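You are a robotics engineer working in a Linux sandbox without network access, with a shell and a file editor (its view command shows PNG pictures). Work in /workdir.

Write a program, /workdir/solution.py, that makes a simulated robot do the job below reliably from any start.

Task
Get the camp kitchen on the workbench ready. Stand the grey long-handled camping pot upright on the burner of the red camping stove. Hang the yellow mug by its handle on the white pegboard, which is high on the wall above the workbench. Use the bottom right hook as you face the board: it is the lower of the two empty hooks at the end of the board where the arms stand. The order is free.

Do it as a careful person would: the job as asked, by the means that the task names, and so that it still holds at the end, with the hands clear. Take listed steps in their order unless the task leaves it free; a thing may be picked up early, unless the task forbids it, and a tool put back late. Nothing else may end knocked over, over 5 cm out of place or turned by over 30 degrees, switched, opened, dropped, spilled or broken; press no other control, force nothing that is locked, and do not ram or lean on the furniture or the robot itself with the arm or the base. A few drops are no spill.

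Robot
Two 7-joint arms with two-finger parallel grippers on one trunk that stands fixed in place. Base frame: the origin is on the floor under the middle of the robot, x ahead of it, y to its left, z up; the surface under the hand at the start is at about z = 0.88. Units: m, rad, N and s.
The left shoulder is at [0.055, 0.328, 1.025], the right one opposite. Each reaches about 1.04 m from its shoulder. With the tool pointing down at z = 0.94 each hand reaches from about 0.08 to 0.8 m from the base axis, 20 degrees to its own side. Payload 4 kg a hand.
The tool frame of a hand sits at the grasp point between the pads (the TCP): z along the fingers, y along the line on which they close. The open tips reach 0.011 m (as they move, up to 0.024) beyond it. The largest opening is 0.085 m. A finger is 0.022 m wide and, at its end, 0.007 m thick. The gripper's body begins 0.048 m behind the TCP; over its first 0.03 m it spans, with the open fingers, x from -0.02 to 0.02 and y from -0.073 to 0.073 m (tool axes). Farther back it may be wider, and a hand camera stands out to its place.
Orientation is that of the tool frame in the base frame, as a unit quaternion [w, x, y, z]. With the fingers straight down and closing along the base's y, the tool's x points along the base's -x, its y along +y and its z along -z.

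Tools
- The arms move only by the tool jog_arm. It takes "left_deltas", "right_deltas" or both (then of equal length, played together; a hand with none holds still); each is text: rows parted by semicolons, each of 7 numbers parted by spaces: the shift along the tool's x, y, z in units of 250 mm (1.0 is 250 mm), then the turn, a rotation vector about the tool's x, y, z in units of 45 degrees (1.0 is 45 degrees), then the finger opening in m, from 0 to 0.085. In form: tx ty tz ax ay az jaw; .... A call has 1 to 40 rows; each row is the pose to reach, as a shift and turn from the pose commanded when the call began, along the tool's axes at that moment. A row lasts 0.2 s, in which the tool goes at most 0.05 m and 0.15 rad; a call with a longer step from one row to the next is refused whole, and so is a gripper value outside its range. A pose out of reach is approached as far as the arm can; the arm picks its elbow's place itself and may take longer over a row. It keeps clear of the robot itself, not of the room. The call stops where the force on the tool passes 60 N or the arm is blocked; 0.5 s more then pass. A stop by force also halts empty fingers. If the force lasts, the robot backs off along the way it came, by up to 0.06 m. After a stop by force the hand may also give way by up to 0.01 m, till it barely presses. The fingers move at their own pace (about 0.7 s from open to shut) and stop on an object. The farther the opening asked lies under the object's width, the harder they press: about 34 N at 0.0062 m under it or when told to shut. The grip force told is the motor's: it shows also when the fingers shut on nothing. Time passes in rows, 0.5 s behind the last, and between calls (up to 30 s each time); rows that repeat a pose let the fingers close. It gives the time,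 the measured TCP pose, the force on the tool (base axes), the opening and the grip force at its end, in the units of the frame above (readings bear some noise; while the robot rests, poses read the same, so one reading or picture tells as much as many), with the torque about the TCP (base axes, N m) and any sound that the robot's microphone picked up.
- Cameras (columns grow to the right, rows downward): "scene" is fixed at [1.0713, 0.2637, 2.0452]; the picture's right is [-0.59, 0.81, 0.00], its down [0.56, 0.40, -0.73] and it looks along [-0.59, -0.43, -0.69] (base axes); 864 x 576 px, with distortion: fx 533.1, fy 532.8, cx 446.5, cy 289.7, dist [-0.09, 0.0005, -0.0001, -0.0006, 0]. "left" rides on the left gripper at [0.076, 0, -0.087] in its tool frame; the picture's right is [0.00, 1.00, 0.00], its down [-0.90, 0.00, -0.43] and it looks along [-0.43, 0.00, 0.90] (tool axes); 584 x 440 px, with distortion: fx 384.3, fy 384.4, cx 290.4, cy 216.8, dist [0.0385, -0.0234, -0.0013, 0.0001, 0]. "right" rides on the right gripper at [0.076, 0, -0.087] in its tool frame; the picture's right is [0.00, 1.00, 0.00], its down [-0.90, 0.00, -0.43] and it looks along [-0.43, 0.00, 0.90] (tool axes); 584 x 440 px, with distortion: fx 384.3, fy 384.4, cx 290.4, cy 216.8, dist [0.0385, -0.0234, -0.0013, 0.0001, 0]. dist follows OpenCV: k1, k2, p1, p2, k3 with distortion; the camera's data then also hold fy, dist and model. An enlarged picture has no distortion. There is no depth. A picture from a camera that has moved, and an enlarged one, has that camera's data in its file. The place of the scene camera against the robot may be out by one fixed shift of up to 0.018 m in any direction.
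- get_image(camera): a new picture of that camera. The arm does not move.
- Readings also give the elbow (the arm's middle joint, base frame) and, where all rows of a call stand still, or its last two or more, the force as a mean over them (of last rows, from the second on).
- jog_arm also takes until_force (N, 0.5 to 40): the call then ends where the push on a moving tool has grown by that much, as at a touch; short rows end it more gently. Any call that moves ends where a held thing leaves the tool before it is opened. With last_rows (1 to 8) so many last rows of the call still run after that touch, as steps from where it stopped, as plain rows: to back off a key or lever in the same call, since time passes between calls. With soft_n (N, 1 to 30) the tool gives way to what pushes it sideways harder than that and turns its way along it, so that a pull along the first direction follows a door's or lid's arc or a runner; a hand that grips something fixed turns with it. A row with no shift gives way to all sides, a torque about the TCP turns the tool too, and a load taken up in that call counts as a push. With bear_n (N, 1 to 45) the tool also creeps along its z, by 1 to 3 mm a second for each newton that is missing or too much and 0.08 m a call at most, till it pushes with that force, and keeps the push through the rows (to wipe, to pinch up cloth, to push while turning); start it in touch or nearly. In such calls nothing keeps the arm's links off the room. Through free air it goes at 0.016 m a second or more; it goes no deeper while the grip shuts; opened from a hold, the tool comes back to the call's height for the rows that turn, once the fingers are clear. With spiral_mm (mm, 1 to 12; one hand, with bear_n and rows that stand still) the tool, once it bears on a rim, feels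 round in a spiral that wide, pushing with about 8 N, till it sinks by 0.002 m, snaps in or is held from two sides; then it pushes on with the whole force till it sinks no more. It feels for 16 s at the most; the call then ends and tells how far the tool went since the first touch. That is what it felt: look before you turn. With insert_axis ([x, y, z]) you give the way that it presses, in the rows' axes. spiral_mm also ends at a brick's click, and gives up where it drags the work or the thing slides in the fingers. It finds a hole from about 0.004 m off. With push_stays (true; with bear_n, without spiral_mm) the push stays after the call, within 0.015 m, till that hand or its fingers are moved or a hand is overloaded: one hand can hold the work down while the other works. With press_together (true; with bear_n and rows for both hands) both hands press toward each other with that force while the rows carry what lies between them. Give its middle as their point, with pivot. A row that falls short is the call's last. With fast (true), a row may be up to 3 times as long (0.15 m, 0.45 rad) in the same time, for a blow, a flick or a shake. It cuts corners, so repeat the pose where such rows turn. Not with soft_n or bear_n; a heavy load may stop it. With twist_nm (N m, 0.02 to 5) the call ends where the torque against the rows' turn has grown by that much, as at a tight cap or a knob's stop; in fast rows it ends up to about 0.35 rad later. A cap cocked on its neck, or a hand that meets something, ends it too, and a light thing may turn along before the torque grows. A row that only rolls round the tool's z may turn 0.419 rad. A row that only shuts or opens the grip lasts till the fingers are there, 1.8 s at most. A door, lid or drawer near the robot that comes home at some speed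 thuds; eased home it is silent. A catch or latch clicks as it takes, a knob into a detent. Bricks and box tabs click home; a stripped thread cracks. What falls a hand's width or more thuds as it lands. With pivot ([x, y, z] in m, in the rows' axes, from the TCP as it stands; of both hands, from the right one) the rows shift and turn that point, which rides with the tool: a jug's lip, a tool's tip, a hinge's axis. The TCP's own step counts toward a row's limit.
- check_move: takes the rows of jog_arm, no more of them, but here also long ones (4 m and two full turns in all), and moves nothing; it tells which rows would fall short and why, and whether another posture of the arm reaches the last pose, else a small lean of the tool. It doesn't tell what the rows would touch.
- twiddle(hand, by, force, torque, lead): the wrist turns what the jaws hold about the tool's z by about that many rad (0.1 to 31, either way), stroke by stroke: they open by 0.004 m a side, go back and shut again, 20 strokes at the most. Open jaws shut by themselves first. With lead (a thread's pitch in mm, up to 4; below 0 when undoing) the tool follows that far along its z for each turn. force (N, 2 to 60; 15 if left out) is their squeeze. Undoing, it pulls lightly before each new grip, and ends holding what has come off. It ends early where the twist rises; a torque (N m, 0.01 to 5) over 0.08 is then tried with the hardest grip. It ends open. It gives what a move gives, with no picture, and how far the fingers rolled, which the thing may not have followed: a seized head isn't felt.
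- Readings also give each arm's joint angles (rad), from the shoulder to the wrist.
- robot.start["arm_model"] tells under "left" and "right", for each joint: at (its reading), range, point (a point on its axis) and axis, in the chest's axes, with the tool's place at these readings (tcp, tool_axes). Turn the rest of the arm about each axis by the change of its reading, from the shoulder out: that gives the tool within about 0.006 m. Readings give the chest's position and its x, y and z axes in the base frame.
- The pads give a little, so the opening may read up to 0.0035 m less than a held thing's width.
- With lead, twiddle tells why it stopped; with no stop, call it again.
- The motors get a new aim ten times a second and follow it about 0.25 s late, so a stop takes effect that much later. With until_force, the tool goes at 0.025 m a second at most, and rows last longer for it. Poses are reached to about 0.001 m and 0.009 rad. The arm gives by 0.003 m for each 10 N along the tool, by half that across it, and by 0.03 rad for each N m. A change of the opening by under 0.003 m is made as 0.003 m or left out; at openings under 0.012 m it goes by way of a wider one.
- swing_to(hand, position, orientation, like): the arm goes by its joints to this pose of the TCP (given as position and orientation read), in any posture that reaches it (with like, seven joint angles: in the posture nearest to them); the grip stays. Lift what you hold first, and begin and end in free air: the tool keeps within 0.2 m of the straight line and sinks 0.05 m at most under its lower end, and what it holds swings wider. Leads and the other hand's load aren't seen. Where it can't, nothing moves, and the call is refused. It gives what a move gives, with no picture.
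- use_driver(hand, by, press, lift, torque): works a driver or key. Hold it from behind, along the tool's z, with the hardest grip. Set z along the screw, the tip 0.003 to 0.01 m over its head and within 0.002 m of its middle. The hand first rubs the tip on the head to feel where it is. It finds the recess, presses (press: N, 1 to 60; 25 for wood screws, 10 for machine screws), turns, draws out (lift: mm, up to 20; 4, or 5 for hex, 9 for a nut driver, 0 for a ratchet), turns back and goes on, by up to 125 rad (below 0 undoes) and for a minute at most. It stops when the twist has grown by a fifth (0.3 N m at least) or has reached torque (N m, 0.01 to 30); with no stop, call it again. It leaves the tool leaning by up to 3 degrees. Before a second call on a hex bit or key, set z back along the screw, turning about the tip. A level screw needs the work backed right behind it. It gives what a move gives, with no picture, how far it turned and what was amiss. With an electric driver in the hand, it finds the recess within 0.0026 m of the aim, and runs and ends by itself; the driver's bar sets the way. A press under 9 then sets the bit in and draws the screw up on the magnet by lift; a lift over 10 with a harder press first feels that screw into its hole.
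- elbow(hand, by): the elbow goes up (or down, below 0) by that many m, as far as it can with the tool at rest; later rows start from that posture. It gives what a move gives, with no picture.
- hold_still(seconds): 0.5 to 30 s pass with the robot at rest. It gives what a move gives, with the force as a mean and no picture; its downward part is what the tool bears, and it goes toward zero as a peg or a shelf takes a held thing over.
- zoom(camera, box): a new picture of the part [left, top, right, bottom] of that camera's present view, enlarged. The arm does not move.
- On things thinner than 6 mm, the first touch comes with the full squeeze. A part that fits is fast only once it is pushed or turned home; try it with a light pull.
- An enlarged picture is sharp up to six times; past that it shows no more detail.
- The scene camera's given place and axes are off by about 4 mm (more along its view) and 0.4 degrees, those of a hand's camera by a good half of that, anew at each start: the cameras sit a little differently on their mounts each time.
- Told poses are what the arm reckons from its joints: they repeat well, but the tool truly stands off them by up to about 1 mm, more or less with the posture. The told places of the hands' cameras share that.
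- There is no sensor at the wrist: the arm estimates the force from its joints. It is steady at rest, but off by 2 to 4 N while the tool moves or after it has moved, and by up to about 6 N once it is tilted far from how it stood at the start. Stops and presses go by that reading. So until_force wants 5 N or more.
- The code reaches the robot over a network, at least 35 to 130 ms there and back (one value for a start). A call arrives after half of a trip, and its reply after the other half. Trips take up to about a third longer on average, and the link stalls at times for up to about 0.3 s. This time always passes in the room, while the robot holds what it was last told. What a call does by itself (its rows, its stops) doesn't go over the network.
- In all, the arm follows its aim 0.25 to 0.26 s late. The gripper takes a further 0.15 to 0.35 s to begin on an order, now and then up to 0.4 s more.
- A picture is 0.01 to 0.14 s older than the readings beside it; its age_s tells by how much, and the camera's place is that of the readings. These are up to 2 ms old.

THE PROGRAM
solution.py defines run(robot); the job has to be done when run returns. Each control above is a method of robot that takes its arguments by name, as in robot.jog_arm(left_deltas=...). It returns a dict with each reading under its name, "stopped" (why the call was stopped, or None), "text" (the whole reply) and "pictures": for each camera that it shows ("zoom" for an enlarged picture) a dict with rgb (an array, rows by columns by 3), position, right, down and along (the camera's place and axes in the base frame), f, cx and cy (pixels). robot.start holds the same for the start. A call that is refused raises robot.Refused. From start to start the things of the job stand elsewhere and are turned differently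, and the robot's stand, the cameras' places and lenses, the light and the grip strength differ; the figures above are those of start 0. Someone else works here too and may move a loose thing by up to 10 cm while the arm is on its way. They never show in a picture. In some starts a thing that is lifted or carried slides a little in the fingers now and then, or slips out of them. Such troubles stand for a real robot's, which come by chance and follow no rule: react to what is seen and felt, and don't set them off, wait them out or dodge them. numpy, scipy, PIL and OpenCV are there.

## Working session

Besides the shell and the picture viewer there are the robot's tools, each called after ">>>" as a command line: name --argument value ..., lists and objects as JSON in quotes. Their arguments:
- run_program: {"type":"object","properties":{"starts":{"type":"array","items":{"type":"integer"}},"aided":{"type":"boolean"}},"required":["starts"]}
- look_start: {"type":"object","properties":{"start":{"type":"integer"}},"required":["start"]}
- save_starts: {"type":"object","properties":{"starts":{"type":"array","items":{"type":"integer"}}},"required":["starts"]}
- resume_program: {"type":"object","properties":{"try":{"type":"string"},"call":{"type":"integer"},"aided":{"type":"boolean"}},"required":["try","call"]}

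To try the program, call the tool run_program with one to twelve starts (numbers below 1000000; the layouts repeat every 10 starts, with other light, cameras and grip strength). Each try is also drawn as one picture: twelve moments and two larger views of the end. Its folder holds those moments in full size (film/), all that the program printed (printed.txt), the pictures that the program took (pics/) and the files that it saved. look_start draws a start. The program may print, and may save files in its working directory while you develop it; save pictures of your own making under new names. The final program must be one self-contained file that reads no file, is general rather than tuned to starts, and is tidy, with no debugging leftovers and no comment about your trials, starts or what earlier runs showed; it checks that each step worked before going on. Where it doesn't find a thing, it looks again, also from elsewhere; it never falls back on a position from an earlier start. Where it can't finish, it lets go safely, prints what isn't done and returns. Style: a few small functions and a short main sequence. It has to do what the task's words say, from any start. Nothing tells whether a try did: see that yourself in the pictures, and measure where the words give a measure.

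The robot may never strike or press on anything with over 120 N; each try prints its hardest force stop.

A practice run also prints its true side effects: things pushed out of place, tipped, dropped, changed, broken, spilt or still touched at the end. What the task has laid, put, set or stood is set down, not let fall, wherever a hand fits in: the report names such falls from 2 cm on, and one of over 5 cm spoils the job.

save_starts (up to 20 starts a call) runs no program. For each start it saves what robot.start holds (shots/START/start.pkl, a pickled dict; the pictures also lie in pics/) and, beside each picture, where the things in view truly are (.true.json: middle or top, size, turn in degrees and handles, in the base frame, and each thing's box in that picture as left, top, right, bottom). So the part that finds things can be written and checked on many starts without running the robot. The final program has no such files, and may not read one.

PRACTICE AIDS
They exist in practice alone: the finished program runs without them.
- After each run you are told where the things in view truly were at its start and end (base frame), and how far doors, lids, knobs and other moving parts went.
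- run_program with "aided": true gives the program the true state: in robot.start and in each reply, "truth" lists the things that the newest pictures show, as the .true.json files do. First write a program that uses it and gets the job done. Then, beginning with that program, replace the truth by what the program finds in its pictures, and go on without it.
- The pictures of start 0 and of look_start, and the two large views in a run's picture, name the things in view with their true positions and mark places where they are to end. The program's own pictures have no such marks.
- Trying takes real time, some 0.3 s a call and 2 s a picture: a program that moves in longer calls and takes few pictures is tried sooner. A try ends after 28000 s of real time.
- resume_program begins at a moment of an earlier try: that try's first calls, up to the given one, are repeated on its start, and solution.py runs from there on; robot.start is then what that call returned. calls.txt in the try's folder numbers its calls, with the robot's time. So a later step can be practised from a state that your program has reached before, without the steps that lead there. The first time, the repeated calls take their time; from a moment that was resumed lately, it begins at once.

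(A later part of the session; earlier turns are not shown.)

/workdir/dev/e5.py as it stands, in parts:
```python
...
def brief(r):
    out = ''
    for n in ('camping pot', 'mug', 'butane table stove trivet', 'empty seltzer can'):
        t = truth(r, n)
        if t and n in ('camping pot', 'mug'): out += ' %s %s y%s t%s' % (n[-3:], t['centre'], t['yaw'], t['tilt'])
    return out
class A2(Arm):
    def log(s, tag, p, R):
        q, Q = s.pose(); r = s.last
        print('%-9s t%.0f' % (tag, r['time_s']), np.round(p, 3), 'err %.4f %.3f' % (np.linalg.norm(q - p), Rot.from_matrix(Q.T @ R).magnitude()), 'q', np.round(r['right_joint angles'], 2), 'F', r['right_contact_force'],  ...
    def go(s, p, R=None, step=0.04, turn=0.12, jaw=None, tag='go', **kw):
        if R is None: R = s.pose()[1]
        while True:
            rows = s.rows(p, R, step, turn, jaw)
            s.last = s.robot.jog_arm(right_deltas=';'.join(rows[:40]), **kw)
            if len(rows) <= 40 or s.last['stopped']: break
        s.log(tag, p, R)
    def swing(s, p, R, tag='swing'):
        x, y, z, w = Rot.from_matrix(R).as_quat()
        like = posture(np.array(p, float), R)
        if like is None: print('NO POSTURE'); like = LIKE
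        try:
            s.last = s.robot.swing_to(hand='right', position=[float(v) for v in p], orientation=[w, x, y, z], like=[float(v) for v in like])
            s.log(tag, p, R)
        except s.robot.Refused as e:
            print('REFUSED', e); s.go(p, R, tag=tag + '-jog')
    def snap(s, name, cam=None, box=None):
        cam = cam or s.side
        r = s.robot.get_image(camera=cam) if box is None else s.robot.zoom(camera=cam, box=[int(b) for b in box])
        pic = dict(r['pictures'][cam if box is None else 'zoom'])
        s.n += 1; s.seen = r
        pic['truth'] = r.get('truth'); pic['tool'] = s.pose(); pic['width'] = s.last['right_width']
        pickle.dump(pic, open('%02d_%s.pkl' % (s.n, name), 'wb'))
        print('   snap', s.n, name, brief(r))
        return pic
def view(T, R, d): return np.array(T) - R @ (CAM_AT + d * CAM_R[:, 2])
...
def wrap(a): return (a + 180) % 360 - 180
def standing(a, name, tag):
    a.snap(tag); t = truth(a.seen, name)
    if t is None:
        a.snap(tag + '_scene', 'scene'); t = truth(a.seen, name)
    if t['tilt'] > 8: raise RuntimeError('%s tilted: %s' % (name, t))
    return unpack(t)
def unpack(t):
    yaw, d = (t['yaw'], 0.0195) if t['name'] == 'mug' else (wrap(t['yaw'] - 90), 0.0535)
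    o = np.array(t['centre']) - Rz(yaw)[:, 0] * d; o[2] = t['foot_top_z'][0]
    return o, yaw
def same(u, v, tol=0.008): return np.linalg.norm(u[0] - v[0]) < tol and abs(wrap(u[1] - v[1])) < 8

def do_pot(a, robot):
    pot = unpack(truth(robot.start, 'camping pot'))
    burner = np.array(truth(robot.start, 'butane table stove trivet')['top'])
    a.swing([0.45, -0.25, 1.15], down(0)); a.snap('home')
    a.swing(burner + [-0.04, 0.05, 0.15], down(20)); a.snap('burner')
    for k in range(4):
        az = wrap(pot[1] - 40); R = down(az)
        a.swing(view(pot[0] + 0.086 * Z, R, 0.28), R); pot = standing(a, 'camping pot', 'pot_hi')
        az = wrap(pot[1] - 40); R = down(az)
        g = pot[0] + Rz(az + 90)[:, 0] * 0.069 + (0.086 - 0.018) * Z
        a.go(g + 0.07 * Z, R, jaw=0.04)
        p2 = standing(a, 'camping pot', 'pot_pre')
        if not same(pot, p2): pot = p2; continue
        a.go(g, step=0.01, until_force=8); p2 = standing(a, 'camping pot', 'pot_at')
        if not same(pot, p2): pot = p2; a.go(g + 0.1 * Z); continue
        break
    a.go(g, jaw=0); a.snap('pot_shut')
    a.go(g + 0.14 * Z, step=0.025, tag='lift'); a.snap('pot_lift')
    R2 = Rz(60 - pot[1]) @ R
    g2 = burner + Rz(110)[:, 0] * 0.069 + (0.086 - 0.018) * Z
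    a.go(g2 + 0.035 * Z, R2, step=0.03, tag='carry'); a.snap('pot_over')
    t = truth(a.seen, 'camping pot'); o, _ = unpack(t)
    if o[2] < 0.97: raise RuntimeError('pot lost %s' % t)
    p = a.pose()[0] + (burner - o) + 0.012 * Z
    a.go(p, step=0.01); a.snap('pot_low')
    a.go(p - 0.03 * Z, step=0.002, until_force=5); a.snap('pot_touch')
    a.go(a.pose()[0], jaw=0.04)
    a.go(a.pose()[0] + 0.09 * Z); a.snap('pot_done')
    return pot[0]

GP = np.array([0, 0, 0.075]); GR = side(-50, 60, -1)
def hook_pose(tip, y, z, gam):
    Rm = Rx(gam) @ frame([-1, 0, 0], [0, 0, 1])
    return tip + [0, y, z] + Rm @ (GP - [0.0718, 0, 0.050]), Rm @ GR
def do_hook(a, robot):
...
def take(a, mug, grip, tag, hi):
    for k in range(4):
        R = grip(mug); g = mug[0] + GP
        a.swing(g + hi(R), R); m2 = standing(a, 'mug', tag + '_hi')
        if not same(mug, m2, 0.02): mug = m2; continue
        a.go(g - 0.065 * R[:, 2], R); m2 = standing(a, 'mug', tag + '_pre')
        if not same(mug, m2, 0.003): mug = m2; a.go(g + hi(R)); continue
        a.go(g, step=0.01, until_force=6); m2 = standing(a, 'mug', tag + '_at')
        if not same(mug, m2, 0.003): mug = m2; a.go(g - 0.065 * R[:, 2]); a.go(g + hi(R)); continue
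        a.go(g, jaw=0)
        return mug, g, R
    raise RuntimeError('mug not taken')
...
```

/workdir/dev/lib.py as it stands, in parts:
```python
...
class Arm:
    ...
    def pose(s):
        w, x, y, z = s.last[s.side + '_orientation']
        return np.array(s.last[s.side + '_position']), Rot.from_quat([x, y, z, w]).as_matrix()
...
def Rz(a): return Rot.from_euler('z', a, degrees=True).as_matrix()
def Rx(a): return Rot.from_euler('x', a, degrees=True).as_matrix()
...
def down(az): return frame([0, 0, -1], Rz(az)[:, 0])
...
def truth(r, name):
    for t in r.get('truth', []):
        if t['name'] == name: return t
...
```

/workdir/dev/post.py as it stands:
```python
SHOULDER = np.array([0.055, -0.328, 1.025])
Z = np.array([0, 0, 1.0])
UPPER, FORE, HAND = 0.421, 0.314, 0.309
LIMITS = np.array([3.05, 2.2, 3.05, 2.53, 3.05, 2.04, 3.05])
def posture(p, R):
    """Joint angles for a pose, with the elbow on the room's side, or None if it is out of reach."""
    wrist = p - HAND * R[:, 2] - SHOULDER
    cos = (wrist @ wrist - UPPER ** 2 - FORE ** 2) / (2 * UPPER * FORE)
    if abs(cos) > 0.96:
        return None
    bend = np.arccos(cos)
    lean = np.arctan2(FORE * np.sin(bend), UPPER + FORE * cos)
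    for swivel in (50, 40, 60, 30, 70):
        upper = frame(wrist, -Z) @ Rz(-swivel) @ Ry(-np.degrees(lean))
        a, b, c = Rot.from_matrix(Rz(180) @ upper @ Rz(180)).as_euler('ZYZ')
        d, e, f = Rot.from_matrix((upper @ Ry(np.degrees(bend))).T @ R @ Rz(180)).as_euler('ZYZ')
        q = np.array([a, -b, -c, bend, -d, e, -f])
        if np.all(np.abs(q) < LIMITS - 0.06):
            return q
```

```bash
cd /workdir; cat > dev/e6.py <<'EOF'
def run(robot):
    a = A2(robot)
    a.swing([0.45, -0.25, 1.15], down(0)); a.go(a.pose()[0], jaw=0.04)
    for rel, depth in [(36, .018), (42, .018), (48, .018), (54, .018), (60, .018), (66, .018), (72, .018), (80, .018), (90, .018), (36, .028), (60, .028), (90, .028), (36, .008), (60, .008)]:
        pot = standing(a, 'camping pot', 'p')
        az = wrap(pot[1] + rel - 90); R = down(az)
        g = pot[0] + Rz(az + 90)[:, 0] * 0.0685 + (0.086 - depth) * Z
        log = a.log; a.log = lambda *k: None
        a.swing(g + 0.07 * Z, R); a.go(g, step=0.02)
        def st(tag):
            t = truth(a.last, 'camping pot'); print('  %s w %.4f F %.1f dyaw %.0f tilt %s dz %.3f' % (tag, a.last['right_width'], a.last['right_gripper_force'], wrap(t['yaw'] - 90 - pot[1]), t['tilt'], t['centre'][2] - 0.923), a.last['stopped'] or '', end='')
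        print('rel', rel, 'depth', depth, end='')
        a.go(g, jaw=0); st('shut')
        a.go(g + 0.05 * Z, step=0.0125); st('lift')
        a.last = robot.hold_still(seconds=3); st('held'); print()
        a.go(g + 0.02 * Z); a.go(g - 0.005 * Z, step=0.003, until_force=5); a.go(a.pose()[0], jaw=0.04); a.go(g + 0.08 * Z)
        a.log = log
EOF
sed '/^def run(robot):/,$d' dev/e5.py > dev/e5b.py; cat dev/lib.py dev/post.py dev/e5b.py dev/e6.py | sed "s/print('   snap', s.n, name, brief(r))/pass/" > solution.py
```

```text
(no output)
```

>>> run_program --starts '[3,2]' --aided true

```text
start 3: the program ran to its end; ended at 223 s after 142 calls; force stops 0; side effects: none; picture: runs/008_start3/film.png
truly, at the start (base frame, m): camping pot middle [0.474, -0.12, 0.923], turned 110.0 degrees; butane table stove trivet top [0.565, -0.41, 0.983], turned 180.0 degrees; mug middle [0.83, -0.139, 0.936], turned -90.0 degrees; bottom right pegboard hook top [0.682, -0.571, 1.553], turned 180.0 degrees; butane table stove knob middle [0.405, -0.271, 0.918], turned to 0.0 degrees (shut 0.0, open 180.0); butane canister middle [0.403, -0.41, 0.922], turned 180.0 degrees; butane table stove canister lock middle [0.383, -0.472, 0.936], slid to 0.0 (shut 0.0, open 0.016); felt pads drawer middle [0.331, -0.562, 1.278], slid to 0.0 (shut 0.0, open 0.105); chalk drawer middle [0.434, -0.562, 1.278], slid to 0.0 (shut 0.0, open 0.105); butane table stove middle [0.52, -0.41, 0.931], turned 180.0 degrees; shims drawer middle [0.228, -0.562, 1.278], slid to 0.0 (shut 0.0, open 0.105); rivets drawer middle [0.331, -0.562, 1.346], slid to 0.0 (shut 0.0, open 0.105); eyelets drawer middle [0.434, -0.562, 1.346], slid to 0.0 (shut 0.0, open 0.105); cotters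 drawer middle [0.228, -0.562, 1.346], slid to 0.0 (shut 0.0, open 0.105); empty seltzer can middle [0.63, -0.16, 0.941], turned -20.0 degrees; wire nuts drawer middle [0.331, -0.562, 1.414], slid to 0.0 (shut 0.0, open 0.105)
truly, at the end (base frame, m): camping pot middle [0.478, 0.0, 0.923], turned 146.0 degrees; butane table stove trivet top [0.565, -0.41, 0.983], turned 180.0 degrees; mug middle [0.83, -0.139, 0.936], turned -90.0 degrees; bottom right pegboard hook top [0.682, -0.571, 1.553], turned 180.0 degrees; empty seltzer can middle [0.632, -0.079, 0.941], turned -91.0 degrees; empty seltzer can middle [0.63, -0.16, 0.941], turned -20.0 degrees; butane table stove knob middle [0.405, -0.271, 0.918], turned to 0.0 degrees (shut 0.0, open 180.0); butane canister middle [0.403, -0.41, 0.922], turned 180.0 degrees
truly, parts that move: butane table stove knob turns from 0 (shut) to 180 (open) degrees: 0 at the start, 0 to 0 on the way, 0 at the end; butane table stove canister lock slides from 0 (shut) to 16 (open) mm: 0 at the start, 0 to 0 on the way, 0 at the end; felt pads drawer slides from 0 (shut) to 105 (open) mm: 0 at the start, 0 to 0 on the way, 0 at the end; chalk drawer slides from 0 (shut) to 105 (open) mm: 0 at the start, 0 to 0 on the way, 0 at the end; shims drawer slides from 0 (shut) to 105 (open) mm: 0 at the start, 0 to 0 on the way, 0 at the end; rivets drawer slides from 0 (shut) to 105 (open) mm: 0 at the start, 0 to 0 on the way, 0 at the end; eyelets drawer slides from 0 (shut) to 105 (open) mm: 0 at the start, 0 to 0 on the way, 0 at the end; cotters drawer slides from 0 (shut) to 105 (open) mm: 0 at the start, 0 to 0 on the way, 0 at the end
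4, -1.7, 0.2] w 0.0852  pot [0.474, -0.12, 0.923] y110.0 t0 mug [0.83, -0.139, 0.936] y-90.0 t0 
go        t11 [ 0.45 -0.25  1.15] err 0.0000 0.000 q [-2.13 -0.51 -1.62  1.27 -0.52  1.8   0.36] F [-0.3, -1.4, 0.1] w 0.04  pot [0.474, -0.12, 0.923] y110.0 t0 mug [0.83, -0.139, 0.936] y-90.0 t0 
rel 36 depth 0.018  shut w 0.0028 F 30.3 dyaw 0 tilt 0 dz 0.001   lift w 0.0028 F 30.0 dyaw 0 tilt 4 dz 0.047   held w 0.0028 F 30.7 dyaw 0 tilt 3 dz 0.047 
rel 42 depth 0.018  shut w 0.0028 F 30.2 dyaw 6 tilt 1 dz 0.001   lift w 0.0028 F 30.0 dyaw 6 tilt 3 dz 0.048   held w 0.0028 F 30.3 dyaw 6 tilt 3 dz 0.047 
rel 48 depth 0.018  shut w 0.0040 F 32.1 dyaw 9 tilt 1 dz 0.001   lift w 0.0040 F 31.4 dyaw 10 tilt 3 dz 0.047   held w 0.0040 F 32.0 dyaw 10 tilt 3 dz 0.047 
rel 54 depth 0.018  shut w 0.0064 F 34.8 dyaw 5 tilt 1 dz 0.001   lift w 0.0056 F 33.9 dyaw 8 tilt 4 dz 0.045   held w 0.0056 F 34.3 dyaw 8 tilt 4 dz 0.044 
rel 60 depth 0.018  shut w 0.0064 F 35.0 dyaw 0 tilt 1 dz 0.001   lift w 0.0060 F 34.3 dyaw 0 tilt 4 dz 0.047   held w 0.0060 F 34.9 dyaw 0 tilt 4 dz 0.046 
rel 66 depth 0.018  shut w 0.0032 F 30.3 dyaw -6 tilt 1 dz 0.001   lift w 0.0028 F 30.3 dyaw -6 tilt 4 dz 0.046   held w 0.0028 F 30.3 dyaw -6 tilt 3 dz 0.046 
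rel 72 depth 0.018  shut w 0.0028 F 30.2 dyaw 0 tilt 1 dz 0.001   lift w 0.0028 F 30.2 dyaw 0 tilt 4 dz 0.046   held w 0.0028 F 29.9 dyaw 0 tilt 3 dz 0.047 
rel 80 depth 0.018  shut w 0.0028 F 30.1 dyaw 8 tilt 1 dz 0.001   lift w 0.0028 F 30.4 dyaw 8 tilt 4 dz 0.044   held w 0.0028 F 30.2 dyaw 8 tilt 3 dz 0.045 
rel 90 depth 0.018  shut w 0.0064 F 34.6 dyaw 5 tilt 1 dz 0.001   lift w 0.0060 F 34.7 dyaw 6 tilt 4 dz 0.040   held w 0.0060 F 34.3 dyaw 6 tilt 4 dz 0.040 
rel 36 depth 0.028  shut w 0.0028 F 30.5 dyaw 0 tilt 1 dz 0.001   lift w 0.0028 F 30.5 dyaw 0 tilt 4 dz 0.038   held w 0.0028 F 30.2 dyaw 0 tilt 3 dz 0.038 
rel 60 depth 0.028  shut w 0.0060 F 34.4 dyaw 0 tilt 1 dz 0.001   lift w 0.0060 F 34.4 dyaw -1 tilt 4 dz 0.043   held w 0.0060 F 34.4 dyaw -1 tilt 4 dz 0.043 
rel 90 depth 0.028  shut w 0.0064 F 35.1 dyaw 5 tilt 1 dz 0.001   lift w 0.0060 F 35.0 dyaw 5 tilt 4 dz 0.044   held w 0.0060 F 35.2 dyaw 5 tilt 3 dz 0.044 
rel 36 depth 0.008  shut w 0.0032 F 31.0 dyaw 0 tilt 0 dz 0.000   lift w 0.0028 F 30.3 dyaw 0 tilt 3 dz 0.048   held w 0.0028 F 30.7 dyaw 0 tilt 3 dz 0.048 
rel 60 depth 0.008  shut w 0.0064 F 34.7 dyaw 1 tilt 0 dz 0.001   lift w 0.0060 F 34.8 dyaw 0 tilt 4 dz 0.046   held w 0.0060 F 34.6 dyaw 0 tilt 3 dz 0.046

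start 2: the program ran to its end; ended at 217 s after 142 calls; force stops 0; side effects: none; picture: runs/008_start2/film.png
truly, at the start (base frame, m): camping pot middle [0.424, -0.17, 0.923], turned 110.0 degrees; butane table stove trivet top [0.515, -0.46, 0.983], turned 180.0 degrees; mug middle [0.78, -0.189, 0.936], turned -90.0 degrees; bottom right pegboard hook top [0.632, -0.621, 1.553], turned 180.0 degrees; butane table stove knob middle [0.355, -0.321, 0.918], turned to 0.0 degrees (shut 0.0, open 180.0); butane canister middle [0.353, -0.46, 0.922], turned 180.0 degrees; butane table stove canister lock middle [0.333, -0.522, 0.936], slid to 0.0 (shut 0.0, open 0.016); butane table stove middle [0.47, -0.46, 0.931], turned 180.0 degrees; empty seltzer can middle [0.58, -0.21, 0.941], turned -20.0 degrees; chalk drawer middle [0.384, -0.612, 1.278], slid to 0.0 (shut 0.0, open 0.105); felt pads drawer middle [0.281, -0.612, 1.278], slid to 0.0 (shut 0.0, open 0.105); empty seltzer can middle [0.58, -0.13, 0.941], turned -90.0 degrees; eyelets drawer middle [0.384, -0.612, 1.346], slid to 0.0 (shut 0.0, open 0.105); rivets drawer middle [0.281, -0.612, 1.346], slid to 0.0 (shut 0.0, open 0.105); shims drawer middle [0.178, -0.612, 1.278], slid to 0.0 (shut 0.0, open 0.105); can crusher lever middle [0.731, -0.379, 1.231], turned to 88.0 degrees (shut 0.0, open 88.0)
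truly, at the end (base frame, m): camping pot middle [0.436, -0.061, 0.923], turned 139.0 degrees; butane table stove trivet top [0.515, -0.46, 0.983], turned 180.0 degrees; mug middle [0.78, -0.189, 0.936], turned -90.0 degrees; bottom right pegboard hook top [0.632, -0.621, 1.553], turned 180.0 degrees; empty seltzer can middle [0.58, -0.13, 0.941], turned -91.0 degrees; empty seltzer can middle [0.58, -0.21, 0.941], turned -20.0 degrees; butane table stove knob middle [0.355, -0.321, 0.918], turned to 0.0 degrees (shut 0.0, open 180.0); butane canister middle [0.353, -0.46, 0.922], turned 180.0 degrees; butane table stove middle [0.47, -0.46, 0.931], turned 180.0 degrees
truly, parts that move: butane table stove knob turns from 0 (shut) to 180 (open) degrees: 0 at the start, 0 to 0 on the way, 0 at the end; butane table stove canister lock slides from 0 (shut) to 16 (open) mm: 0 at the start, 0 to 0 on the way, 0 at the end; chalk drawer slides from 0 (shut) to 105 (open) mm: 0 at the start, 0 to 0 on the way, 0 at the end; felt pads drawer slides from 0 (shut) to 105 (open) mm: 0 at the start, 0 to 0 on the way, 0 at the end; eyelets drawer slides from 0 (shut) to 105 (open) mm: 0 at the start, 0 to 0 on the way, 0 at the end; rivets drawer slides from 0 (shut) to 105 (open) mm: 0 at the start, 0 to 0 on the way, 0 at the end; shims drawer slides from 0 (shut) to 105 (open) mm: 0 at the start, 0 to 0 on the way, 0 at the end; can crusher lever turns from 0 (shut) to 88 (open) degrees: 88 at the start, 88 to 88 on the way, 88 at the end
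, -0.5, 0.4] w 0.0852  pot [0.424, -0.17, 0.923] y110.0 t0 mug [0.78, -0.189, 0.936] y-90.0 t0 
go        t11 [ 0.45 -0.25  1.15] err 0.0005 0.002 q [-2.13 -0.51 -1.62  1.28 -0.52  1.8   0.36] F [-0.4, -0.2, 0.0] w 0.0399  pot [0.424, -0.17, 0.923] y110.0 t0 mug [0.78, -0.189, 0.936] y-90.0 t0 
rel 36 depth 0.018  shut w 0.0032 F 32.8 dyaw 0 tilt 1 dz 0.001   lift w 0.0027 F 32.2 dyaw 0 tilt 4 dz 0.047   held w 0.0027 F 32.2 dyaw 0 tilt 4 dz 0.047 
rel 42 depth 0.018  shut w 0.0027 F 32.8 dyaw 6 tilt 0 dz 0.001   lift w 0.0027 F 32.5 dyaw 6 tilt 3 dz 0.049   held w 0.0027 F 32.7 dyaw 6 tilt 3 dz 0.049 
rel 48 depth 0.018  shut w 0.0044 F 34.2 dyaw 8 tilt 1 dz 0.001   lift w 0.0041 F 34.2 dyaw 9 tilt 4 dz 0.046   held w 0.0041 F 34.0 dyaw 9 tilt 3 dz 0.047 
rel 54 depth 0.018  shut w 0.0065 F 36.8 dyaw 4 tilt 1 dz 0.001   lift w 0.0065 F 36.7 dyaw 4 tilt 4 dz 0.046   held w 0.0065 F 36.9 dyaw 4 tilt 3 dz 0.046 
rel 60 depth 0.018  shut w 0.0065 F 36.6 dyaw 0 tilt 1 dz 0.001   lift w 0.0060 F 37.3 dyaw 0 tilt 4 dz 0.046   held w 0.0060 F 36.1 dyaw 0 tilt 3 dz 0.046 
rel 66 depth 0.018  shut w 0.0032 F 32.6 dyaw -6 tilt 1 dz 0.001   lift w 0.0027 F 32.7 dyaw -6 tilt 4 dz 0.046   held w 0.0027 F 32.5 dyaw -6 tilt 3 dz 0.046 
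rel 72 depth 0.018  shut w 0.0027 F 32.4 dyaw 0 tilt 1 dz 0.001   lift w 0.0027 F 32.1 dyaw 0 tilt 4 dz 0.046   held w 0.0027 F 32.2 dyaw 0 tilt 3 dz 0.046 
rel 80 depth 0.018  shut w 0.0027 F 32.7 dyaw 8 tilt 1 dz 0.001   lift w 0.0027 F 32.4 dyaw 8 tilt 4 dz 0.046   held w 0.0027 F 32.0 dyaw 8 tilt 4 dz 0.045 
rel 90 depth 0.018  shut w 0.0065 F 36.7 dyaw 5 tilt 1 dz 0.001   lift w 0.0060 F 36.6 dyaw 6 tilt 4 dz 0.044   held w 0.0060 F 36.0 dyaw 6 tilt 3 dz 0.044 
rel 36 depth 0.028  shut w 0.0027 F 32.4 dyaw 0 tilt 1 dz 0.001   lift w 0.0027 F 32.6 dyaw 0 tilt 3 dz 0.048   held w 0.0027 F 32.6 dyaw 0 tilt 3 dz 0.048 
rel 60 depth 0.028  shut w 0.0060 F 36.7 dyaw -2 tilt 1 dz 0.001   lift w 0.0060 F 36.2 dyaw -2 tilt 4 dz 0.046   held w 0.0060 F 36.0 dyaw -2 tilt 3 dz 0.046 
rel 90 depth 0.028  shut w 0.0065 F 36.5 dyaw 5 tilt 1 dz 0.001   lift w 0.0065 F 35.9 dyaw 5 tilt 4 dz 0.043   held w 0.0065 F 36.5 dyaw 5 tilt 3 dz 0.043 
rel 36 depth 0.008  shut w 0.0032 F 33.0 dyaw 0 tilt 0 dz 0.001   lift w 0.0027 F 31.9 dyaw 0 tilt 4 dz 0.049   held w 0.0027 F 32.8 dyaw 0 tilt 3 dz 0.049 
rel 60 depth 0.008  shut w 0.0065 F 36.9 dyaw 0 tilt 0 dz 0.001   lift w 0.0060 F 36.6 dyaw 0 tilt 4 dz 0.046   held w 0.0060 F 37.2 dyaw 0 tilt 3 dz 0.045
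```

```bash
cd /workdir; for s in 3 2; do cat runs/008_start$s/printed.txt | cut -c1-250; done
```

```text
swing     t9 [ 0.45 -0.25  1.15] err 0.0004 0.005 q [-2.13 -0.51 -1.62  1.27 -0.52  1.8   0.36] F [-0.4, -1.7, 0.2] w 0.0852  pot [0.474, -0.12, 0.923] y110.0 t0 mug [0.83, -0.139, 0.936] y-90.0 t0 
go        t11 [ 0.45 -0.25  1.15] err 0.0000 0.000 q [-2.13 -0.51 -1.62  1.27 -0.52  1.8   0.36] F [-0.3, -1.4, 0.1] w 0.04  pot [0.474, -0.12, 0.923] y110.0 t0 mug [0.83, -0.139, 0.936] y-90.0 t0 
rel 36 depth 0.018  shut w 0.0028 F 30.3 dyaw 0 tilt 0 dz 0.001   lift w 0.0028 F 30.0 dyaw 0 tilt 4 dz 0.047   held w 0.0028 F 30.7 dyaw 0 tilt 3 dz 0.047 
rel 42 depth 0.018  shut w 0.0028 F 30.2 dyaw 6 tilt 1 dz 0.001   lift w 0.0028 F 30.0 dyaw 6 tilt 3 dz 0.048   held w 0.0028 F 30.3 dyaw 6 tilt 3 dz 0.047 
rel 48 depth 0.018  shut w 0.0040 F 32.1 dyaw 9 tilt 1 dz 0.001   lift w 0.0040 F 31.4 dyaw 10 tilt 3 dz 0.047   held w 0.0040 F 32.0 dyaw 10 tilt 3 dz 0.047 
rel 54 depth 0.018  shut w 0.0064 F 34.8 dyaw 5 tilt 1 dz 0.001   lift w 0.0056 F 33.9 dyaw 8 tilt 4 dz 0.045   held w 0.0056 F 34.3 dyaw 8 tilt 4 dz 0.044 
rel 60 depth 0.018  shut w 0.0064 F 35.0 dyaw 0 tilt 1 dz 0.001   lift w 0.0060 F 34.3 dyaw 0 tilt 4 dz 0.047   held w 0.0060 F 34.9 dyaw 0 tilt 4 dz 0.046 
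rel 66 depth 0.018  shut w 0.0032 F 30.3 dyaw -6 tilt 1 dz 0.001   lift w 0.0028 F 30.3 dyaw -6 tilt 4 dz 0.046   held w 0.0028 F 30.3 dyaw -6 tilt 3 dz 0.046 
rel 72 depth 0.018  shut w 0.0028 F 30.2 dyaw 0 tilt 1 dz 0.001   lift w 0.0028 F 30.2 dyaw 0 tilt 4 dz 0.046   held w 0.0028 F 29.9 dyaw 0 tilt 3 dz 0.047 
rel 80 depth 0.018  shut w 0.0028 F 30.1 dyaw 8 tilt 1 dz 0.001   lift w 0.0028 F 30.4 dyaw 8 tilt 4 dz 0.044   held w 0.0028 F 30.2 dyaw 8 tilt 3 dz 0.045 
rel 90 depth 0.018  shut w 0.0064 F 34.6 dyaw 5 tilt 1 dz 0.001   lift w 0.0060 F 34.7 dyaw 6 tilt 4 dz 0.040   held w 0.0060 F 34.3 dyaw 6 tilt 4 dz 0.040 
rel 36 depth 0.028  shut w 0.0028 F 30.5 dyaw 0 tilt 1 dz 0.001   lift w 0.0028 F 30.5 dyaw 0 tilt 4 dz 0.038   held w 0.0028 F 30.2 dyaw 0 tilt 3 dz 0.038 
rel 60 depth 0.028  shut w 0.0060 F 34.4 dyaw 0 tilt 1 dz 0.001   lift w 0.0060 F 34.4 dyaw -1 tilt 4 dz 0.043   held w 0.0060 F 34.4 dyaw -1 tilt 4 dz 0.043 
rel 90 depth 0.028  shut w 0.0064 F 35.1 dyaw 5 tilt 1 dz 0.001   lift w 0.0060 F 35.0 dyaw 5 tilt 4 dz 0.044   held w 0.0060 F 35.2 dyaw 5 tilt 3 dz 0.044 
rel 36 depth 0.008  shut w 0.0032 F 31.0 dyaw 0 tilt 0 dz 0.000   lift w 0.0028 F 30.3 dyaw 0 tilt 3 dz 0.048   held w 0.0028 F 30.7 dyaw 0 tilt 3 dz 0.048 
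rel 60 depth 0.008  shut w 0.0064 F 34.7 dyaw 1 tilt 0 dz 0.001   lift w 0.0060 F 34.8 dyaw 0 tilt 4 dz 0.046   held w 0.0060 F 34.6 dyaw 0 tilt 3 dz 0.046 
swing     t9 [ 0.45 -0.25  1.15] err 0.0007 0.005 q [-2.13 -0.51 -1.62  1.27 -0.52  1.8   0.36] F [-0.5, -0.5, 0.4] w 0.0852  pot [0.424, -0.17, 0.923] y110.0 t0 mug [0.78, -0.189, 0.936] y-90.0 t0 
go        t11 [ 0.45 -0.25  1.15] err 0.0005 0.002 q [-2.13 -0.51 -1.62  1.28 -0.52  1.8   0.36] F [-0.4, -0.2, 0.0] w 0.0399  pot [0.424, -0.17, 0.923] y110.0 t0 mug [0.78, -0.189, 0.936] y-90.0 t0 
rel 36 depth 0.018  shut w 0.0032 F 32.8 dyaw 0 tilt 1 dz 0.001   lift w 0.0027 F 32.2 dyaw 0 tilt 4 dz 0.047   held w 0.0027 F 32.2 dyaw 0 tilt 4 dz 0.047 
rel 42 depth 0.018  shut w 0.0027 F 32.8 dyaw 6 tilt 0 dz 0.001   lift w 0.0027 F 32.5 dyaw 6 tilt 3 dz 0.049   held w 0.0027 F 32.7 dyaw 6 tilt 3 dz 0.049 
rel 48 depth 0.018  shut w 0.0044 F 34.2 dyaw 8 tilt 1 dz 0.001   lift w 0.0041 F 34.2 dyaw 9 tilt 4 dz 0.046   held w 0.0041 F 34.0 dyaw 9 tilt 3 dz 0.047 
rel 54 depth 0.018  shut w 0.0065 F 36.8 dyaw 4 tilt 1 dz 0.001   lift w 0.0065 F 36.7 dyaw 4 tilt 4 dz 0.046   held w 0.0065 F 36.9 dyaw 4 tilt 3 dz 0.046 
rel 60 depth 0.018  shut w 0.0065 F 36.6 dyaw 0 tilt 1 dz 0.001   lift w 0.0060 F 37.3 dyaw 0 tilt 4 dz 0.046   held w 0.0060 F 36.1 dyaw 0 tilt 3 dz 0.046 
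rel 66 depth 0.018  shut w 0.0032 F 32.6 dyaw -6 tilt 1 dz 0.001   lift w 0.0027 F 32.7 dyaw -6 tilt 4 dz 0.046   held w 0.0027 F 32.5 dyaw -6 tilt 3 dz 0.046 
rel 72 depth 0.018  shut w 0.0027 F 32.4 dyaw 0 tilt 1 dz 0.001   lift w 0.0027 F 32.1 dyaw 0 tilt 4 dz 0.046   held w 0.0027 F 32.2 dyaw 0 tilt 3 dz 0.046 
rel 80 depth 0.018  shut w 0.0027 F 32.7 dyaw 8 tilt 1 dz 0.001   lift w 0.0027 F 32.4 dyaw 8 tilt 4 dz 0.046   held w 0.0027 F 32.0 dyaw 8 tilt 4 dz 0.045 
rel 90 depth 0.018  shut w 0.0065 F 36.7 dyaw 5 tilt 1 dz 0.001   lift w 0.0060 F 36.6 dyaw 6 tilt 4 dz 0.044   held w 0.0060 F 36.0 dyaw 6 tilt 3 dz 0.044 
rel 36 depth 0.028  shut w 0.0027 F 32.4 dyaw 0 tilt 1 dz 0.001   lift w 0.0027 F 32.6 dyaw 0 tilt 3 dz 0.048   held w 0.0027 F 32.6 dyaw 0 tilt 3 dz 0.048 
rel 60 depth 0.028  shut w 0.0060 F 36.7 dyaw -2 tilt 1 dz 0.001   lift w 0.0060 F 36.2 dyaw -2 tilt 4 dz 0.046   held w 0.0060 F 36.0 dyaw -2 tilt 3 dz 0.046 
rel 90 depth 0.028  shut w 0.0065 F 36.5 dyaw 5 tilt 1 dz 0.001   lift w 0.0065 F 35.9 dyaw 5 tilt 4 dz 0.043   held w 0.0065 F 36.5 dyaw 5 tilt 3 dz 0.043 
rel 36 depth 0.008  shut w 0.0032 F 33.0 dyaw 0 tilt 0 dz 0.001   lift w 0.0027 F 31.9 dyaw 0 tilt 4 dz 0.049   held w 0.0027 F 32.8 dyaw 0 tilt 3 dz 0.049 
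rel 60 depth 0.008  shut w 0.0065 F 36.9 dyaw 0 tilt 0 dz 0.001   lift w 0.0060 F 36.6 dyaw 0 tilt 4 dz 0.046   held w 0.0060 F 37.2 dyaw 0 tilt 3 dz 0.045 
```

```bash
cd /workdir; python3 - <<'EOF'
s=open('dev/e5.py').read()
a=s.index('def do_pot'); b=s.index('GP = np.array')
s=s[:a]+'''def do_pot(a, robot):
    pot = unpack(truth(robot.start, 'camping pot'))
    burner = np.array(truth(robot.start, 'butane table stove trivet')['top'])
    a.swing([0.45, -0.25, 1.15], down(0)); a.snap('home')
    a.swing(burner + [-0.04, 0.05, 0.15], down(20)); a.snap('burner')
    for k in range(6):
        az = wrap(pot[1] - 54); R = down(az)
        a.swing(view(pot[0] + 0.086 * Z, R, 0.28), R); pot = standing(a, 'camping pot', 'pot_hi')
        az = wrap(pot[1] - 54); R = down(az)
        g = pot[0] + Rz(az + 90)[:, 0] * 0.068 + (0.086 - 0.02) * Z
        a.go(g + 0.07 * Z, R, jaw=0.04)
        p2 = standing(a, 'camping pot', 'pot_pre')
        if not same(pot, p2): print('MOVED'); pot = p2; continue
        a.go(g, step=0.01, until_force=8); p2 = standing(a, 'camping pot', 'pot_at')
        if not same(pot, p2): print('MOVED'); pot = p2; a.go(g + 0.1 * Z); continue
        a.go(g, jaw=0); a.snap('pot_shut')
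        a.go(g + 0.015 * Z, step=0.005, tag='lift'); a.snap('pot_lift')
        if a.last['right_width'] > 0.001: a.go(g + 0.14 * Z, step=0.025, tag='lift')
        if a.last['right_width'] < 0.001:
            print('SLIPPED'); a.go(a.pose()[0] + 0.05 * Z, jaw=0.04); continue
        break
    R2 = Rz(60 - pot[1]) @ R
    g2 = burner + Rz(96)[:, 0] * 0.068 + (0.086 - 0.02) * Z
    a.go(g2 + 0.035 * Z, R2, step=0.03, tag='carry'); a.snap('pot_over')
    t = truth(a.seen, 'camping pot'); o, _ = unpack(t)
    if o[2] < 0.97: raise RuntimeError('pot lost %s' % t)
    p = a.pose()[0] + (burner - o) + 0.012 * Z
    a.go(p, R2 @ Rx(3.5), step=0.01); a.snap('pot_low')
    a.go(p - 0.03 * Z, step=0.002, until_force=5); a.snap('pot_touch')
    a.go(a.pose()[0], jaw=0.04)
    a.go(a.pose()[0] + 0.09 * Z); a.snap('pot_done')
    return pot[0]

'''+s[b:]
s=s.replace("mug = m2; continue","print('MOVED'); mug = m2; continue").replace("0.003): mug = m2;","0.003): print('MOVED'); mug = m2;")
s=s.replace("""    def swing(s, p, R, tag='swing'):
""","""    def swing(s, p, R, tag='swing'):
        p0, R0 = s.pose(); r = Rot.from_matrix(R0.T @ R).as_rotvec()
        n = int(np.ceil(max(0.01, np.linalg.norm(p - p0) / 0.3, np.linalg.norm(r) / 0.9))) if s.n else 1
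        for k in range(1, n + 1): s.swing1(p0 + (np.array(p) - p0) * k / n, R0 @ Rot.from_rotvec(r * k / n).as_matrix(), tag)
    def swing1(s, p, R, tag='swing'):
""")
s=s.replace("        print('%-9s t%.0f'","        t = truth(r, 'mug'); rel = np.round((np.array(t['centre']) - q) @ Q, 3) if t and 0.07 < r['right_width'] < 0.083 else ''\n        print('%-9s t%.0f'").replace("brief(r), ('STOP '","brief(r), rel, ('STOP '")
open('dev/e5.py','w').write(s)
EOF
cat dev/lib.py dev/post.py dev/e5.py > solution.py
```

```text
(no output)
```

>>> run_program --starts '[20,21,22,23,24,25,26,27,28,29,33,37]' --aided true

```text
start 20: the program ran to its end; ended at 142 s after 103 calls; force stops 0; side effects: none; picture: runs/009_start20/film.png
truly, at the start (base frame, m): camping pot middle [0.424, -0.12, 0.923], turned 110.0 degrees; butane table stove trivet top [0.515, -0.41, 0.983], turned 180.0 degrees; mug middle [0.78, -0.139, 0.936], turned -90.0 degrees; bottom right pegboard hook top [0.632, -0.571, 1.553], turned 180.0 degrees; butane table stove knob middle [0.355, -0.271, 0.918], turned to 0.0 degrees (shut 0.0, open 180.0); butane canister middle [0.353, -0.41, 0.922], turned 180.0 degrees; butane table stove canister lock middle [0.333, -0.472, 0.936], slid to 0.0 (shut 0.0, open 0.016); butane table stove middle [0.47, -0.41, 0.931], turned 180.0 degrees; chalk drawer middle [0.384, -0.562, 1.278], slid to 0.0 (shut 0.0, open 0.105); felt pads drawer middle [0.281, -0.562, 1.278], slid to 0.0 (shut 0.0, open 0.105); eyelets drawer middle [0.384, -0.562, 1.346], slid to 0.0 (shut 0.0, open 0.105); rivets drawer middle [0.281, -0.562, 1.346], slid to 0.0 (shut 0.0, open 0.105); empty seltzer can middle [0.58, -0.16, 0.941], turned -20.0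 degrees; shims drawer middle [0.178, -0.562, 1.278], slid to 0.0 (shut 0.0, open 0.105); fuses drawer middle [0.384, -0.562, 1.414], slid to 0.0 (shut 0.0, open 0.105); cotters drawer middle [0.178, -0.562, 1.346], slid to 0.0 (shut 0.0, open 0.105)
truly, at the end (base frame, m): camping pot middle [0.542, -0.362, 1.026], turned 150.0 degrees; butane table stove trivet top [0.515, -0.41, 0.983], turned 180.0 degrees; mug middle [0.636, -0.567, 1.509], turned -173.0 degrees; bottom right pegboard hook top [0.632, -0.571, 1.553], turned 180.0 degrees; can crusher lever middle [0.731, -0.329, 1.231], turned to 88.0 degrees (shut 0.0, open 88.0); fuses drawer middle [0.384, -0.562, 1.414], slid to 0.0 (shut 0.0, open 0.105); eyelets drawer middle [0.384, -0.562, 1.346], slid to 0.0 (shut 0.0, open 0.105); screws drawer middle [0.384, -0.562, 1.482], slid to 0.0 (shut 0.0, open 0.105); chalk drawer middle [0.384, -0.562, 1.278], slid to 0.0 (shut 0.0, open 0.105); braces drawer middle [0.384, -0.562, 1.55], slid to 0.0 (shut 0.0, open 0.105); wire nuts drawer middle [0.281, -0.562, 1.414], slid to 0.0 (shut 0.0, open 0.105); small nuts drawer middle [0.384, -0.562, 1.618], slid to 0.0 (shut 0.0, open 0.105); rivets drawer middle [0.281, -0.562, 1.346], slid to 0.0 (shut 0.0, open 0.105); can crusher ram middle [0.75, -0.25, 1.108], slid to 0.115 (shut 0.0, open 0.115); anchors drawer middle [0.281, -0.562, 1.482], slid to 0.0 (shut 0.0, open 0.105); felt pads drawer middle [0.281, -0.562, 1.278], slid to 0.0 (shut 0.0, open 0.105)
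truly, parts that move: butane table stove knob turns from 0 (shut) to 180 (open) degrees: 0 at the start, 0 to 0 on the way, 0 at the end; butane table stove canister lock slides from 0 (shut) to 16 (open) mm: 0 at the start, 0 to 0 on the way, 0 at the end; chalk drawer slides from 0 (shut) to 105 (open) mm: 0 at the start, 0 to 0 on the way, 0 at the end; felt pads drawer slides from 0 (shut) to 105 (open) mm: 0 at the start, 0 to 0 on the way, 0 at the end; eyelets drawer slides from 0 (shut) to 105 (open) mm: 0 at the start, 0 to 0 on the way, 0 at the end; rivets drawer slides from 0 (shut) to 105 (open) mm: 0 at the start, 0 to 0 on the way, 0 at the end; shims drawer slides from 0 (shut) to 105 (open) mm: 0 at the start, 0 to 0 on the way, 0 at the end; fuses drawer slides from 0 (shut) to 105 (open) mm: 0 at the start, 0 to 0 on the way, 0 at the end
ap 36 pre_hook  pot [0.542, -0.362, 1.026] y150.0 t0 mug [0.635, -0.459, 1.554] y-89.0 t90
go        t122 [ 0.607 -0.478  1.534] err 0.0011 0.005 q [-2.13 -0.49 -1.71  1.14  0.97  0.8   0.37] F [-3.5, -1.3, -1.9] w 0.0796  pot [0.542, -0.362, 1.026] y150.0 t0 mug [0.634, -0.488, 1.55] y-90.0 t90 [0.017 0.014 0.026] 
go        t124 [ 0.607 -0.501  1.525] err 0.0006 0.002 q [-2.15 -0.49 -1.69  1.19  0.98  0.74  0.34] F [-4.5, -1.4, -0.3] w 0.0796  pot [0.542, -0.362, 1.026] y150.0 t0 mug [0.635, -0.511, 1.54] y-90.0 t90 [0.017 0.014 0.025] 
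go        t126 [ 0.607 -0.52   1.507] err 0.0008 0.003 q [-2.16 -0.5  -1.65  1.26  1.01  0.66  0.27] F [-4.2, -0.9, 0.2] w 0.0796  pot [0.542, -0.362, 1.026] y150.0 t0 mug [0.634, -0.531, 1.523] y-89.0 t90 [0.017 0.014 0.025] 
go        t129 [ 0.607 -0.566  1.497] err 0.0006 0.005 q [-2.71 -1.4  -0.66  1.67  0.74 -0.5  -0.34] F [-6.2, -3.1, -0.3] w 0.0796  pot [0.542, -0.362, 1.026] y150.0 t0 mug [0.634, -0.567, 1.516] y-6.0 t90 [0.017 0.014 0.025] 
   snap 37 in  pot [0.542, -0.362, 1.026] y150.0 t0 mug [0.634, -0.567, 1.516] y-6.0 t90
go        t132 [ 0.607 -0.566  1.478] err 0.0122 0.004 q [-2.71 -1.41 -0.67  1.68  0.72 -0.5  -0.33] F [-6.3, -2.5, 1.4] w 0.0796  pot [0.542, -0.362, 1.026] y150.0 t0 mug [0.634, -0.568, 1.509] y-29.0 t90 [0.017 0.014 0.025] STOP stopped in row 11 (right hand): the force on the tool changed by as much as was asked; the commanded pose now lies on the row's line, as far along as the tool got
go        t133 [ 0.607 -0.567  1.49 ] err 0.0010 0.000 q [-2.7  -1.41 -0.67  1.68  0.72 -0.5  -0.33] F [-6.1, -1.7, 3.7] w 0.0853  pot [0.542, -0.362, 1.026] y150.0 t0 mug [0.636, -0.567, 1.509] y-173.0 t92  
go        t135 [ 0.591 -0.546  1.474] err 0.0009 0.000 q [-2.65 -1.45 -0.66  1.77  0.72 -0.52 -0.31] F [-4.6, -3.3, 2.7] w 0.0853  pot [0.542, -0.362, 1.026] y150.0 t0 mug [0.636, -0.567, 1.509] y-173.0 t92  
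go        t136 [ 0.556 -0.499  1.435] err 0.0011 0.002 q [-2.52 -1.55 -0.61  1.95  0.77 -0.55 -0.3 ] F [-3.8, -3.8, 2.4] w 0.0853  pot [0.542, -0.362, 1.026] y150.0 t0 mug [0.636, -0.567, 1.509] y-173.0 t92  
   snap 38 hung  pot [0.542, -0.362, 1.026] y150.0 t0 mug [0.636, -0.567, 1.509] y-173.0 t92
swing     t141 [ 0.55 -0.33  1.4 ] err 0.0002 0.003 q [-1.7  -0.66 -1.69  1.56  1.22  1.03 -0.08] F [-3.3, -4.3, 1.4] w 0.0853  pot [0.542, -0.362, 1.026] y150.0 t0 mug [0.636, -0.567, 1.509] y-173.0 t92  
   snap 39 end  pot [0.542, -0.362, 1.026] y150.0 t0 mug [0.636, -0.567, 1.509] y-173.0 t92

start 21: the program ran to its end; ended at 143 s after 100 calls; force stops 0; side effects: none; picture: runs/009_start21/film.png
truly, at the start (base frame, m): camping pot middle [0.424, -0.12, 0.923], turned 110.0 degrees; butane table stove trivet top [0.515, -0.41, 0.983], turned 180.0 degrees; mug middle [0.78, -0.139, 0.936], turned -90.0 degrees; bottom right pegboard hook top [0.632, -0.571, 1.553], turned 180.0 degrees; butane table stove knob middle [0.355, -0.271, 0.918], turned to 0.0 degrees (shut 0.0, open 180.0); butane canister middle [0.353, -0.41, 0.922], turned 180.0 degrees; butane table stove canister lock middle [0.333, -0.472, 0.936], slid to 0.0 (shut 0.0, open 0.016); butane table stove middle [0.47, -0.41, 0.931], turned 180.0 degrees; chalk drawer middle [0.384, -0.562, 1.278], slid to 0.0 (shut 0.0, open 0.105); felt pads drawer middle [0.281, -0.562, 1.278], slid to 0.0 (shut 0.0, open 0.105); eyelets drawer middle [0.384, -0.562, 1.346], slid to 0.0 (shut 0.0, open 0.105); rivets drawer middle [0.281, -0.562, 1.346], slid to 0.0 (shut 0.0, open 0.105); empty seltzer can middle [0.58, -0.16, 0.941], turned -20.0 degrees; shims drawer middle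 [0.178, -0.562, 1.278], slid to 0.0 (shut 0.0, open 0.105); fuses drawer middle [0.384, -0.562, 1.414], slid to 0.0 (shut 0.0, open 0.105); cotters drawer middle [0.178, -0.562, 1.346], slid to 0.0 (shut 0.0, open 0.105)
truly, at the end (base frame, m): camping pot middle [0.544, -0.362, 1.026], turned 150.0 degrees; mug middle [0.636, -0.566, 1.509], turned -170.0 degrees; bottom right pegboard hook top [0.632, -0.571, 1.553], turned 180.0 degrees; can crusher lever middle [0.731, -0.329, 1.231], turned to 88.0 degrees (shut 0.0, open 88.0); fuses drawer middle [0.384, -0.562, 1.414], slid to 0.0 (shut 0.0, open 0.105); eyelets drawer middle [0.384, -0.562, 1.346], slid to 0.0 (shut 0.0, open 0.105); screws drawer middle [0.384, -0.562, 1.482], slid to 0.0 (shut 0.0, open 0.105); chalk drawer middle [0.384, -0.562, 1.278], slid to 0.0 (shut 0.0, open 0.105); braces drawer middle [0.384, -0.562, 1.55], slid to 0.0 (shut 0.0, open 0.105); wire nuts drawer middle [0.281, -0.562, 1.414], slid to 0.0 (shut 0.0, open 0.105); small nuts drawer middle [0.384, -0.562, 1.618], slid to 0.0 (shut 0.0, open 0.105); rivets drawer middle [0.281, -0.562, 1.346], slid to 0.0 (shut 0.0, open 0.105); can crusher ram middle [0.75, -0.25, 1.108], slid to 0.115 (shut 0.0, open 0.115); anchors drawer middle [0.281, -0.562, 1.482], slid to 0.0 (shut 0.0, open 0.105); felt pads drawer middle [0.281, -0.562, 1.278], slid to 0.0 (shut 0.0, open 0.105); knobs drawer middle [0.281, -0.562, 1.55], slid to 0.0 (shut 0.0, open 0.105)
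truly, parts that move: butane table stove knob turns from 0 (shut) to 180 (open) degrees: 0 at the start, 0 to 0 on the way, 0 at the end; butane table stove canister lock slides from 0 (shut) to 16 (open) mm: 0 at the start, 0 to 0 on the way, 0 at the end; chalk drawer slides from 0 (shut) to 105 (open) mm: 0 at the start, 0 to 0 on the way, 0 at the end; felt pads drawer slides from 0 (shut) to 105 (open) mm: 0 at the start, 0 to 0 on the way, 0 at the end; eyelets drawer slides from 0 (shut) to 105 (open) mm: 0 at the start, 0 to 0 on the way, 0 at the end; rivets drawer slides from 0 (shut) to 105 (open) mm: 0 at the start, 0 to 0 on the way, 0 at the end; shims drawer slides from 0 (shut) to 105 (open) mm: 0 at the start, 0 to 0 on the way, 0 at the end; fuses drawer slides from 0 (shut) to 105 (open) mm: 0 at the start, 0 to 0 on the way, 0 at the end
5] 
   snap 34 pre_hook  pot [0.544, -0.362, 1.026] y150.0 t0 mug [0.636, -0.458, 1.554] y-89.0 t90
go        t123 [ 0.607 -0.478  1.534] err 0.0009 0.003 q [-2.14 -0.49 -1.72  1.13  0.96  0.81  0.39] F [-0.8, 6.6, -1.8] w 0.0796  pot [0.544, -0.362, 1.026] y150.0 t0 mug [0.634, -0.488, 1.55] y-89.0 t90 [0.018 0.015 0.025] 
go        t124 [ 0.607 -0.501  1.525] err 0.0007 0.008 q [-2.15 -0.48 -1.68  1.19  0.98  0.73  0.34] F [-1.6, 5.4, -1.9] w 0.0796  pot [0.544, -0.362, 1.026] y150.0 t0 mug [0.636, -0.51, 1.542] y-89.0 t90 [0.019 0.015 0.025] 
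go        t126 [ 0.607 -0.52   1.507] err 0.0008 0.003 q [-2.16 -0.49 -1.67  1.26  1.03  0.68  0.26] F [-0.6, 5.1, -0.9] w 0.0796  pot [0.544, -0.362, 1.026] y150.0 t0 mug [0.635, -0.531, 1.523] y-90.0 t90 [0.018 0.015 0.025] 
go        t130 [ 0.607 -0.566  1.497] err 0.0002 0.003 q [-2.71 -1.4  -0.66  1.67  0.73 -0.5  -0.34] F [-1.6, 6.3, -1.8] w 0.0796  pot [0.544, -0.362, 1.026] y150.0 t0 mug [0.635, -0.567, 1.516] y52.0 t90 [0.018 0.014 0.025] 
   snap 35 in  pot [0.544, -0.362, 1.026] y150.0 t0 mug [0.635, -0.567, 1.516] y53.0 t90
go        t133 [ 0.607 -0.566  1.478] err 0.0123 0.005 q [-2.71 -1.42 -0.67  1.69  0.71 -0.5  -0.34] F [-2.7, 4.9, 0.4] w 0.0796  pot [0.544, -0.362, 1.026] y150.0 t0 mug [0.635, -0.566, 1.509] y51.0 t90 [0.018 0.014 0.025] STOP stopped in row 11 (right hand): the force on the tool changed by as much as was asked; the commanded pose now lies on the row's line, as far along as the tool got
go        t134 [ 0.607 -0.566  1.49 ] err 0.0016 0.000 q [-2.71 -1.42 -0.67  1.69  0.71 -0.5  -0.34] F [-2.5, 5.0, 2.7] w 0.0851  pot [0.544, -0.362, 1.026] y150.0 t0 mug [0.636, -0.566, 1.509] y-170.0 t91  
go        t136 [ 0.593 -0.546  1.473] err 0.0004 0.003 q [-2.66 -1.46 -0.65  1.77  0.71 -0.52 -0.31] F [-1.2, 4.8, 2.7] w 0.0851  pot [0.544, -0.362, 1.026] y150.0 t0 mug [0.636, -0.566, 1.509] y-170.0 t91  
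go        t138 [ 0.558 -0.499  1.434] err 0.0008 0.002 q [-2.52 -1.55 -0.62  1.94  0.75 -0.54 -0.29] F [-1.3, 4.7, 2.9] w 0.0851  pot [0.544, -0.362, 1.026] y150.0 t0 mug [0.636, -0.566, 1.509] y-170.0 t91  
   snap 36 hung  pot [0.544, -0.362, 1.026] y150.0 t0 mug [0.636, -0.566, 1.509] y-170.0 t91
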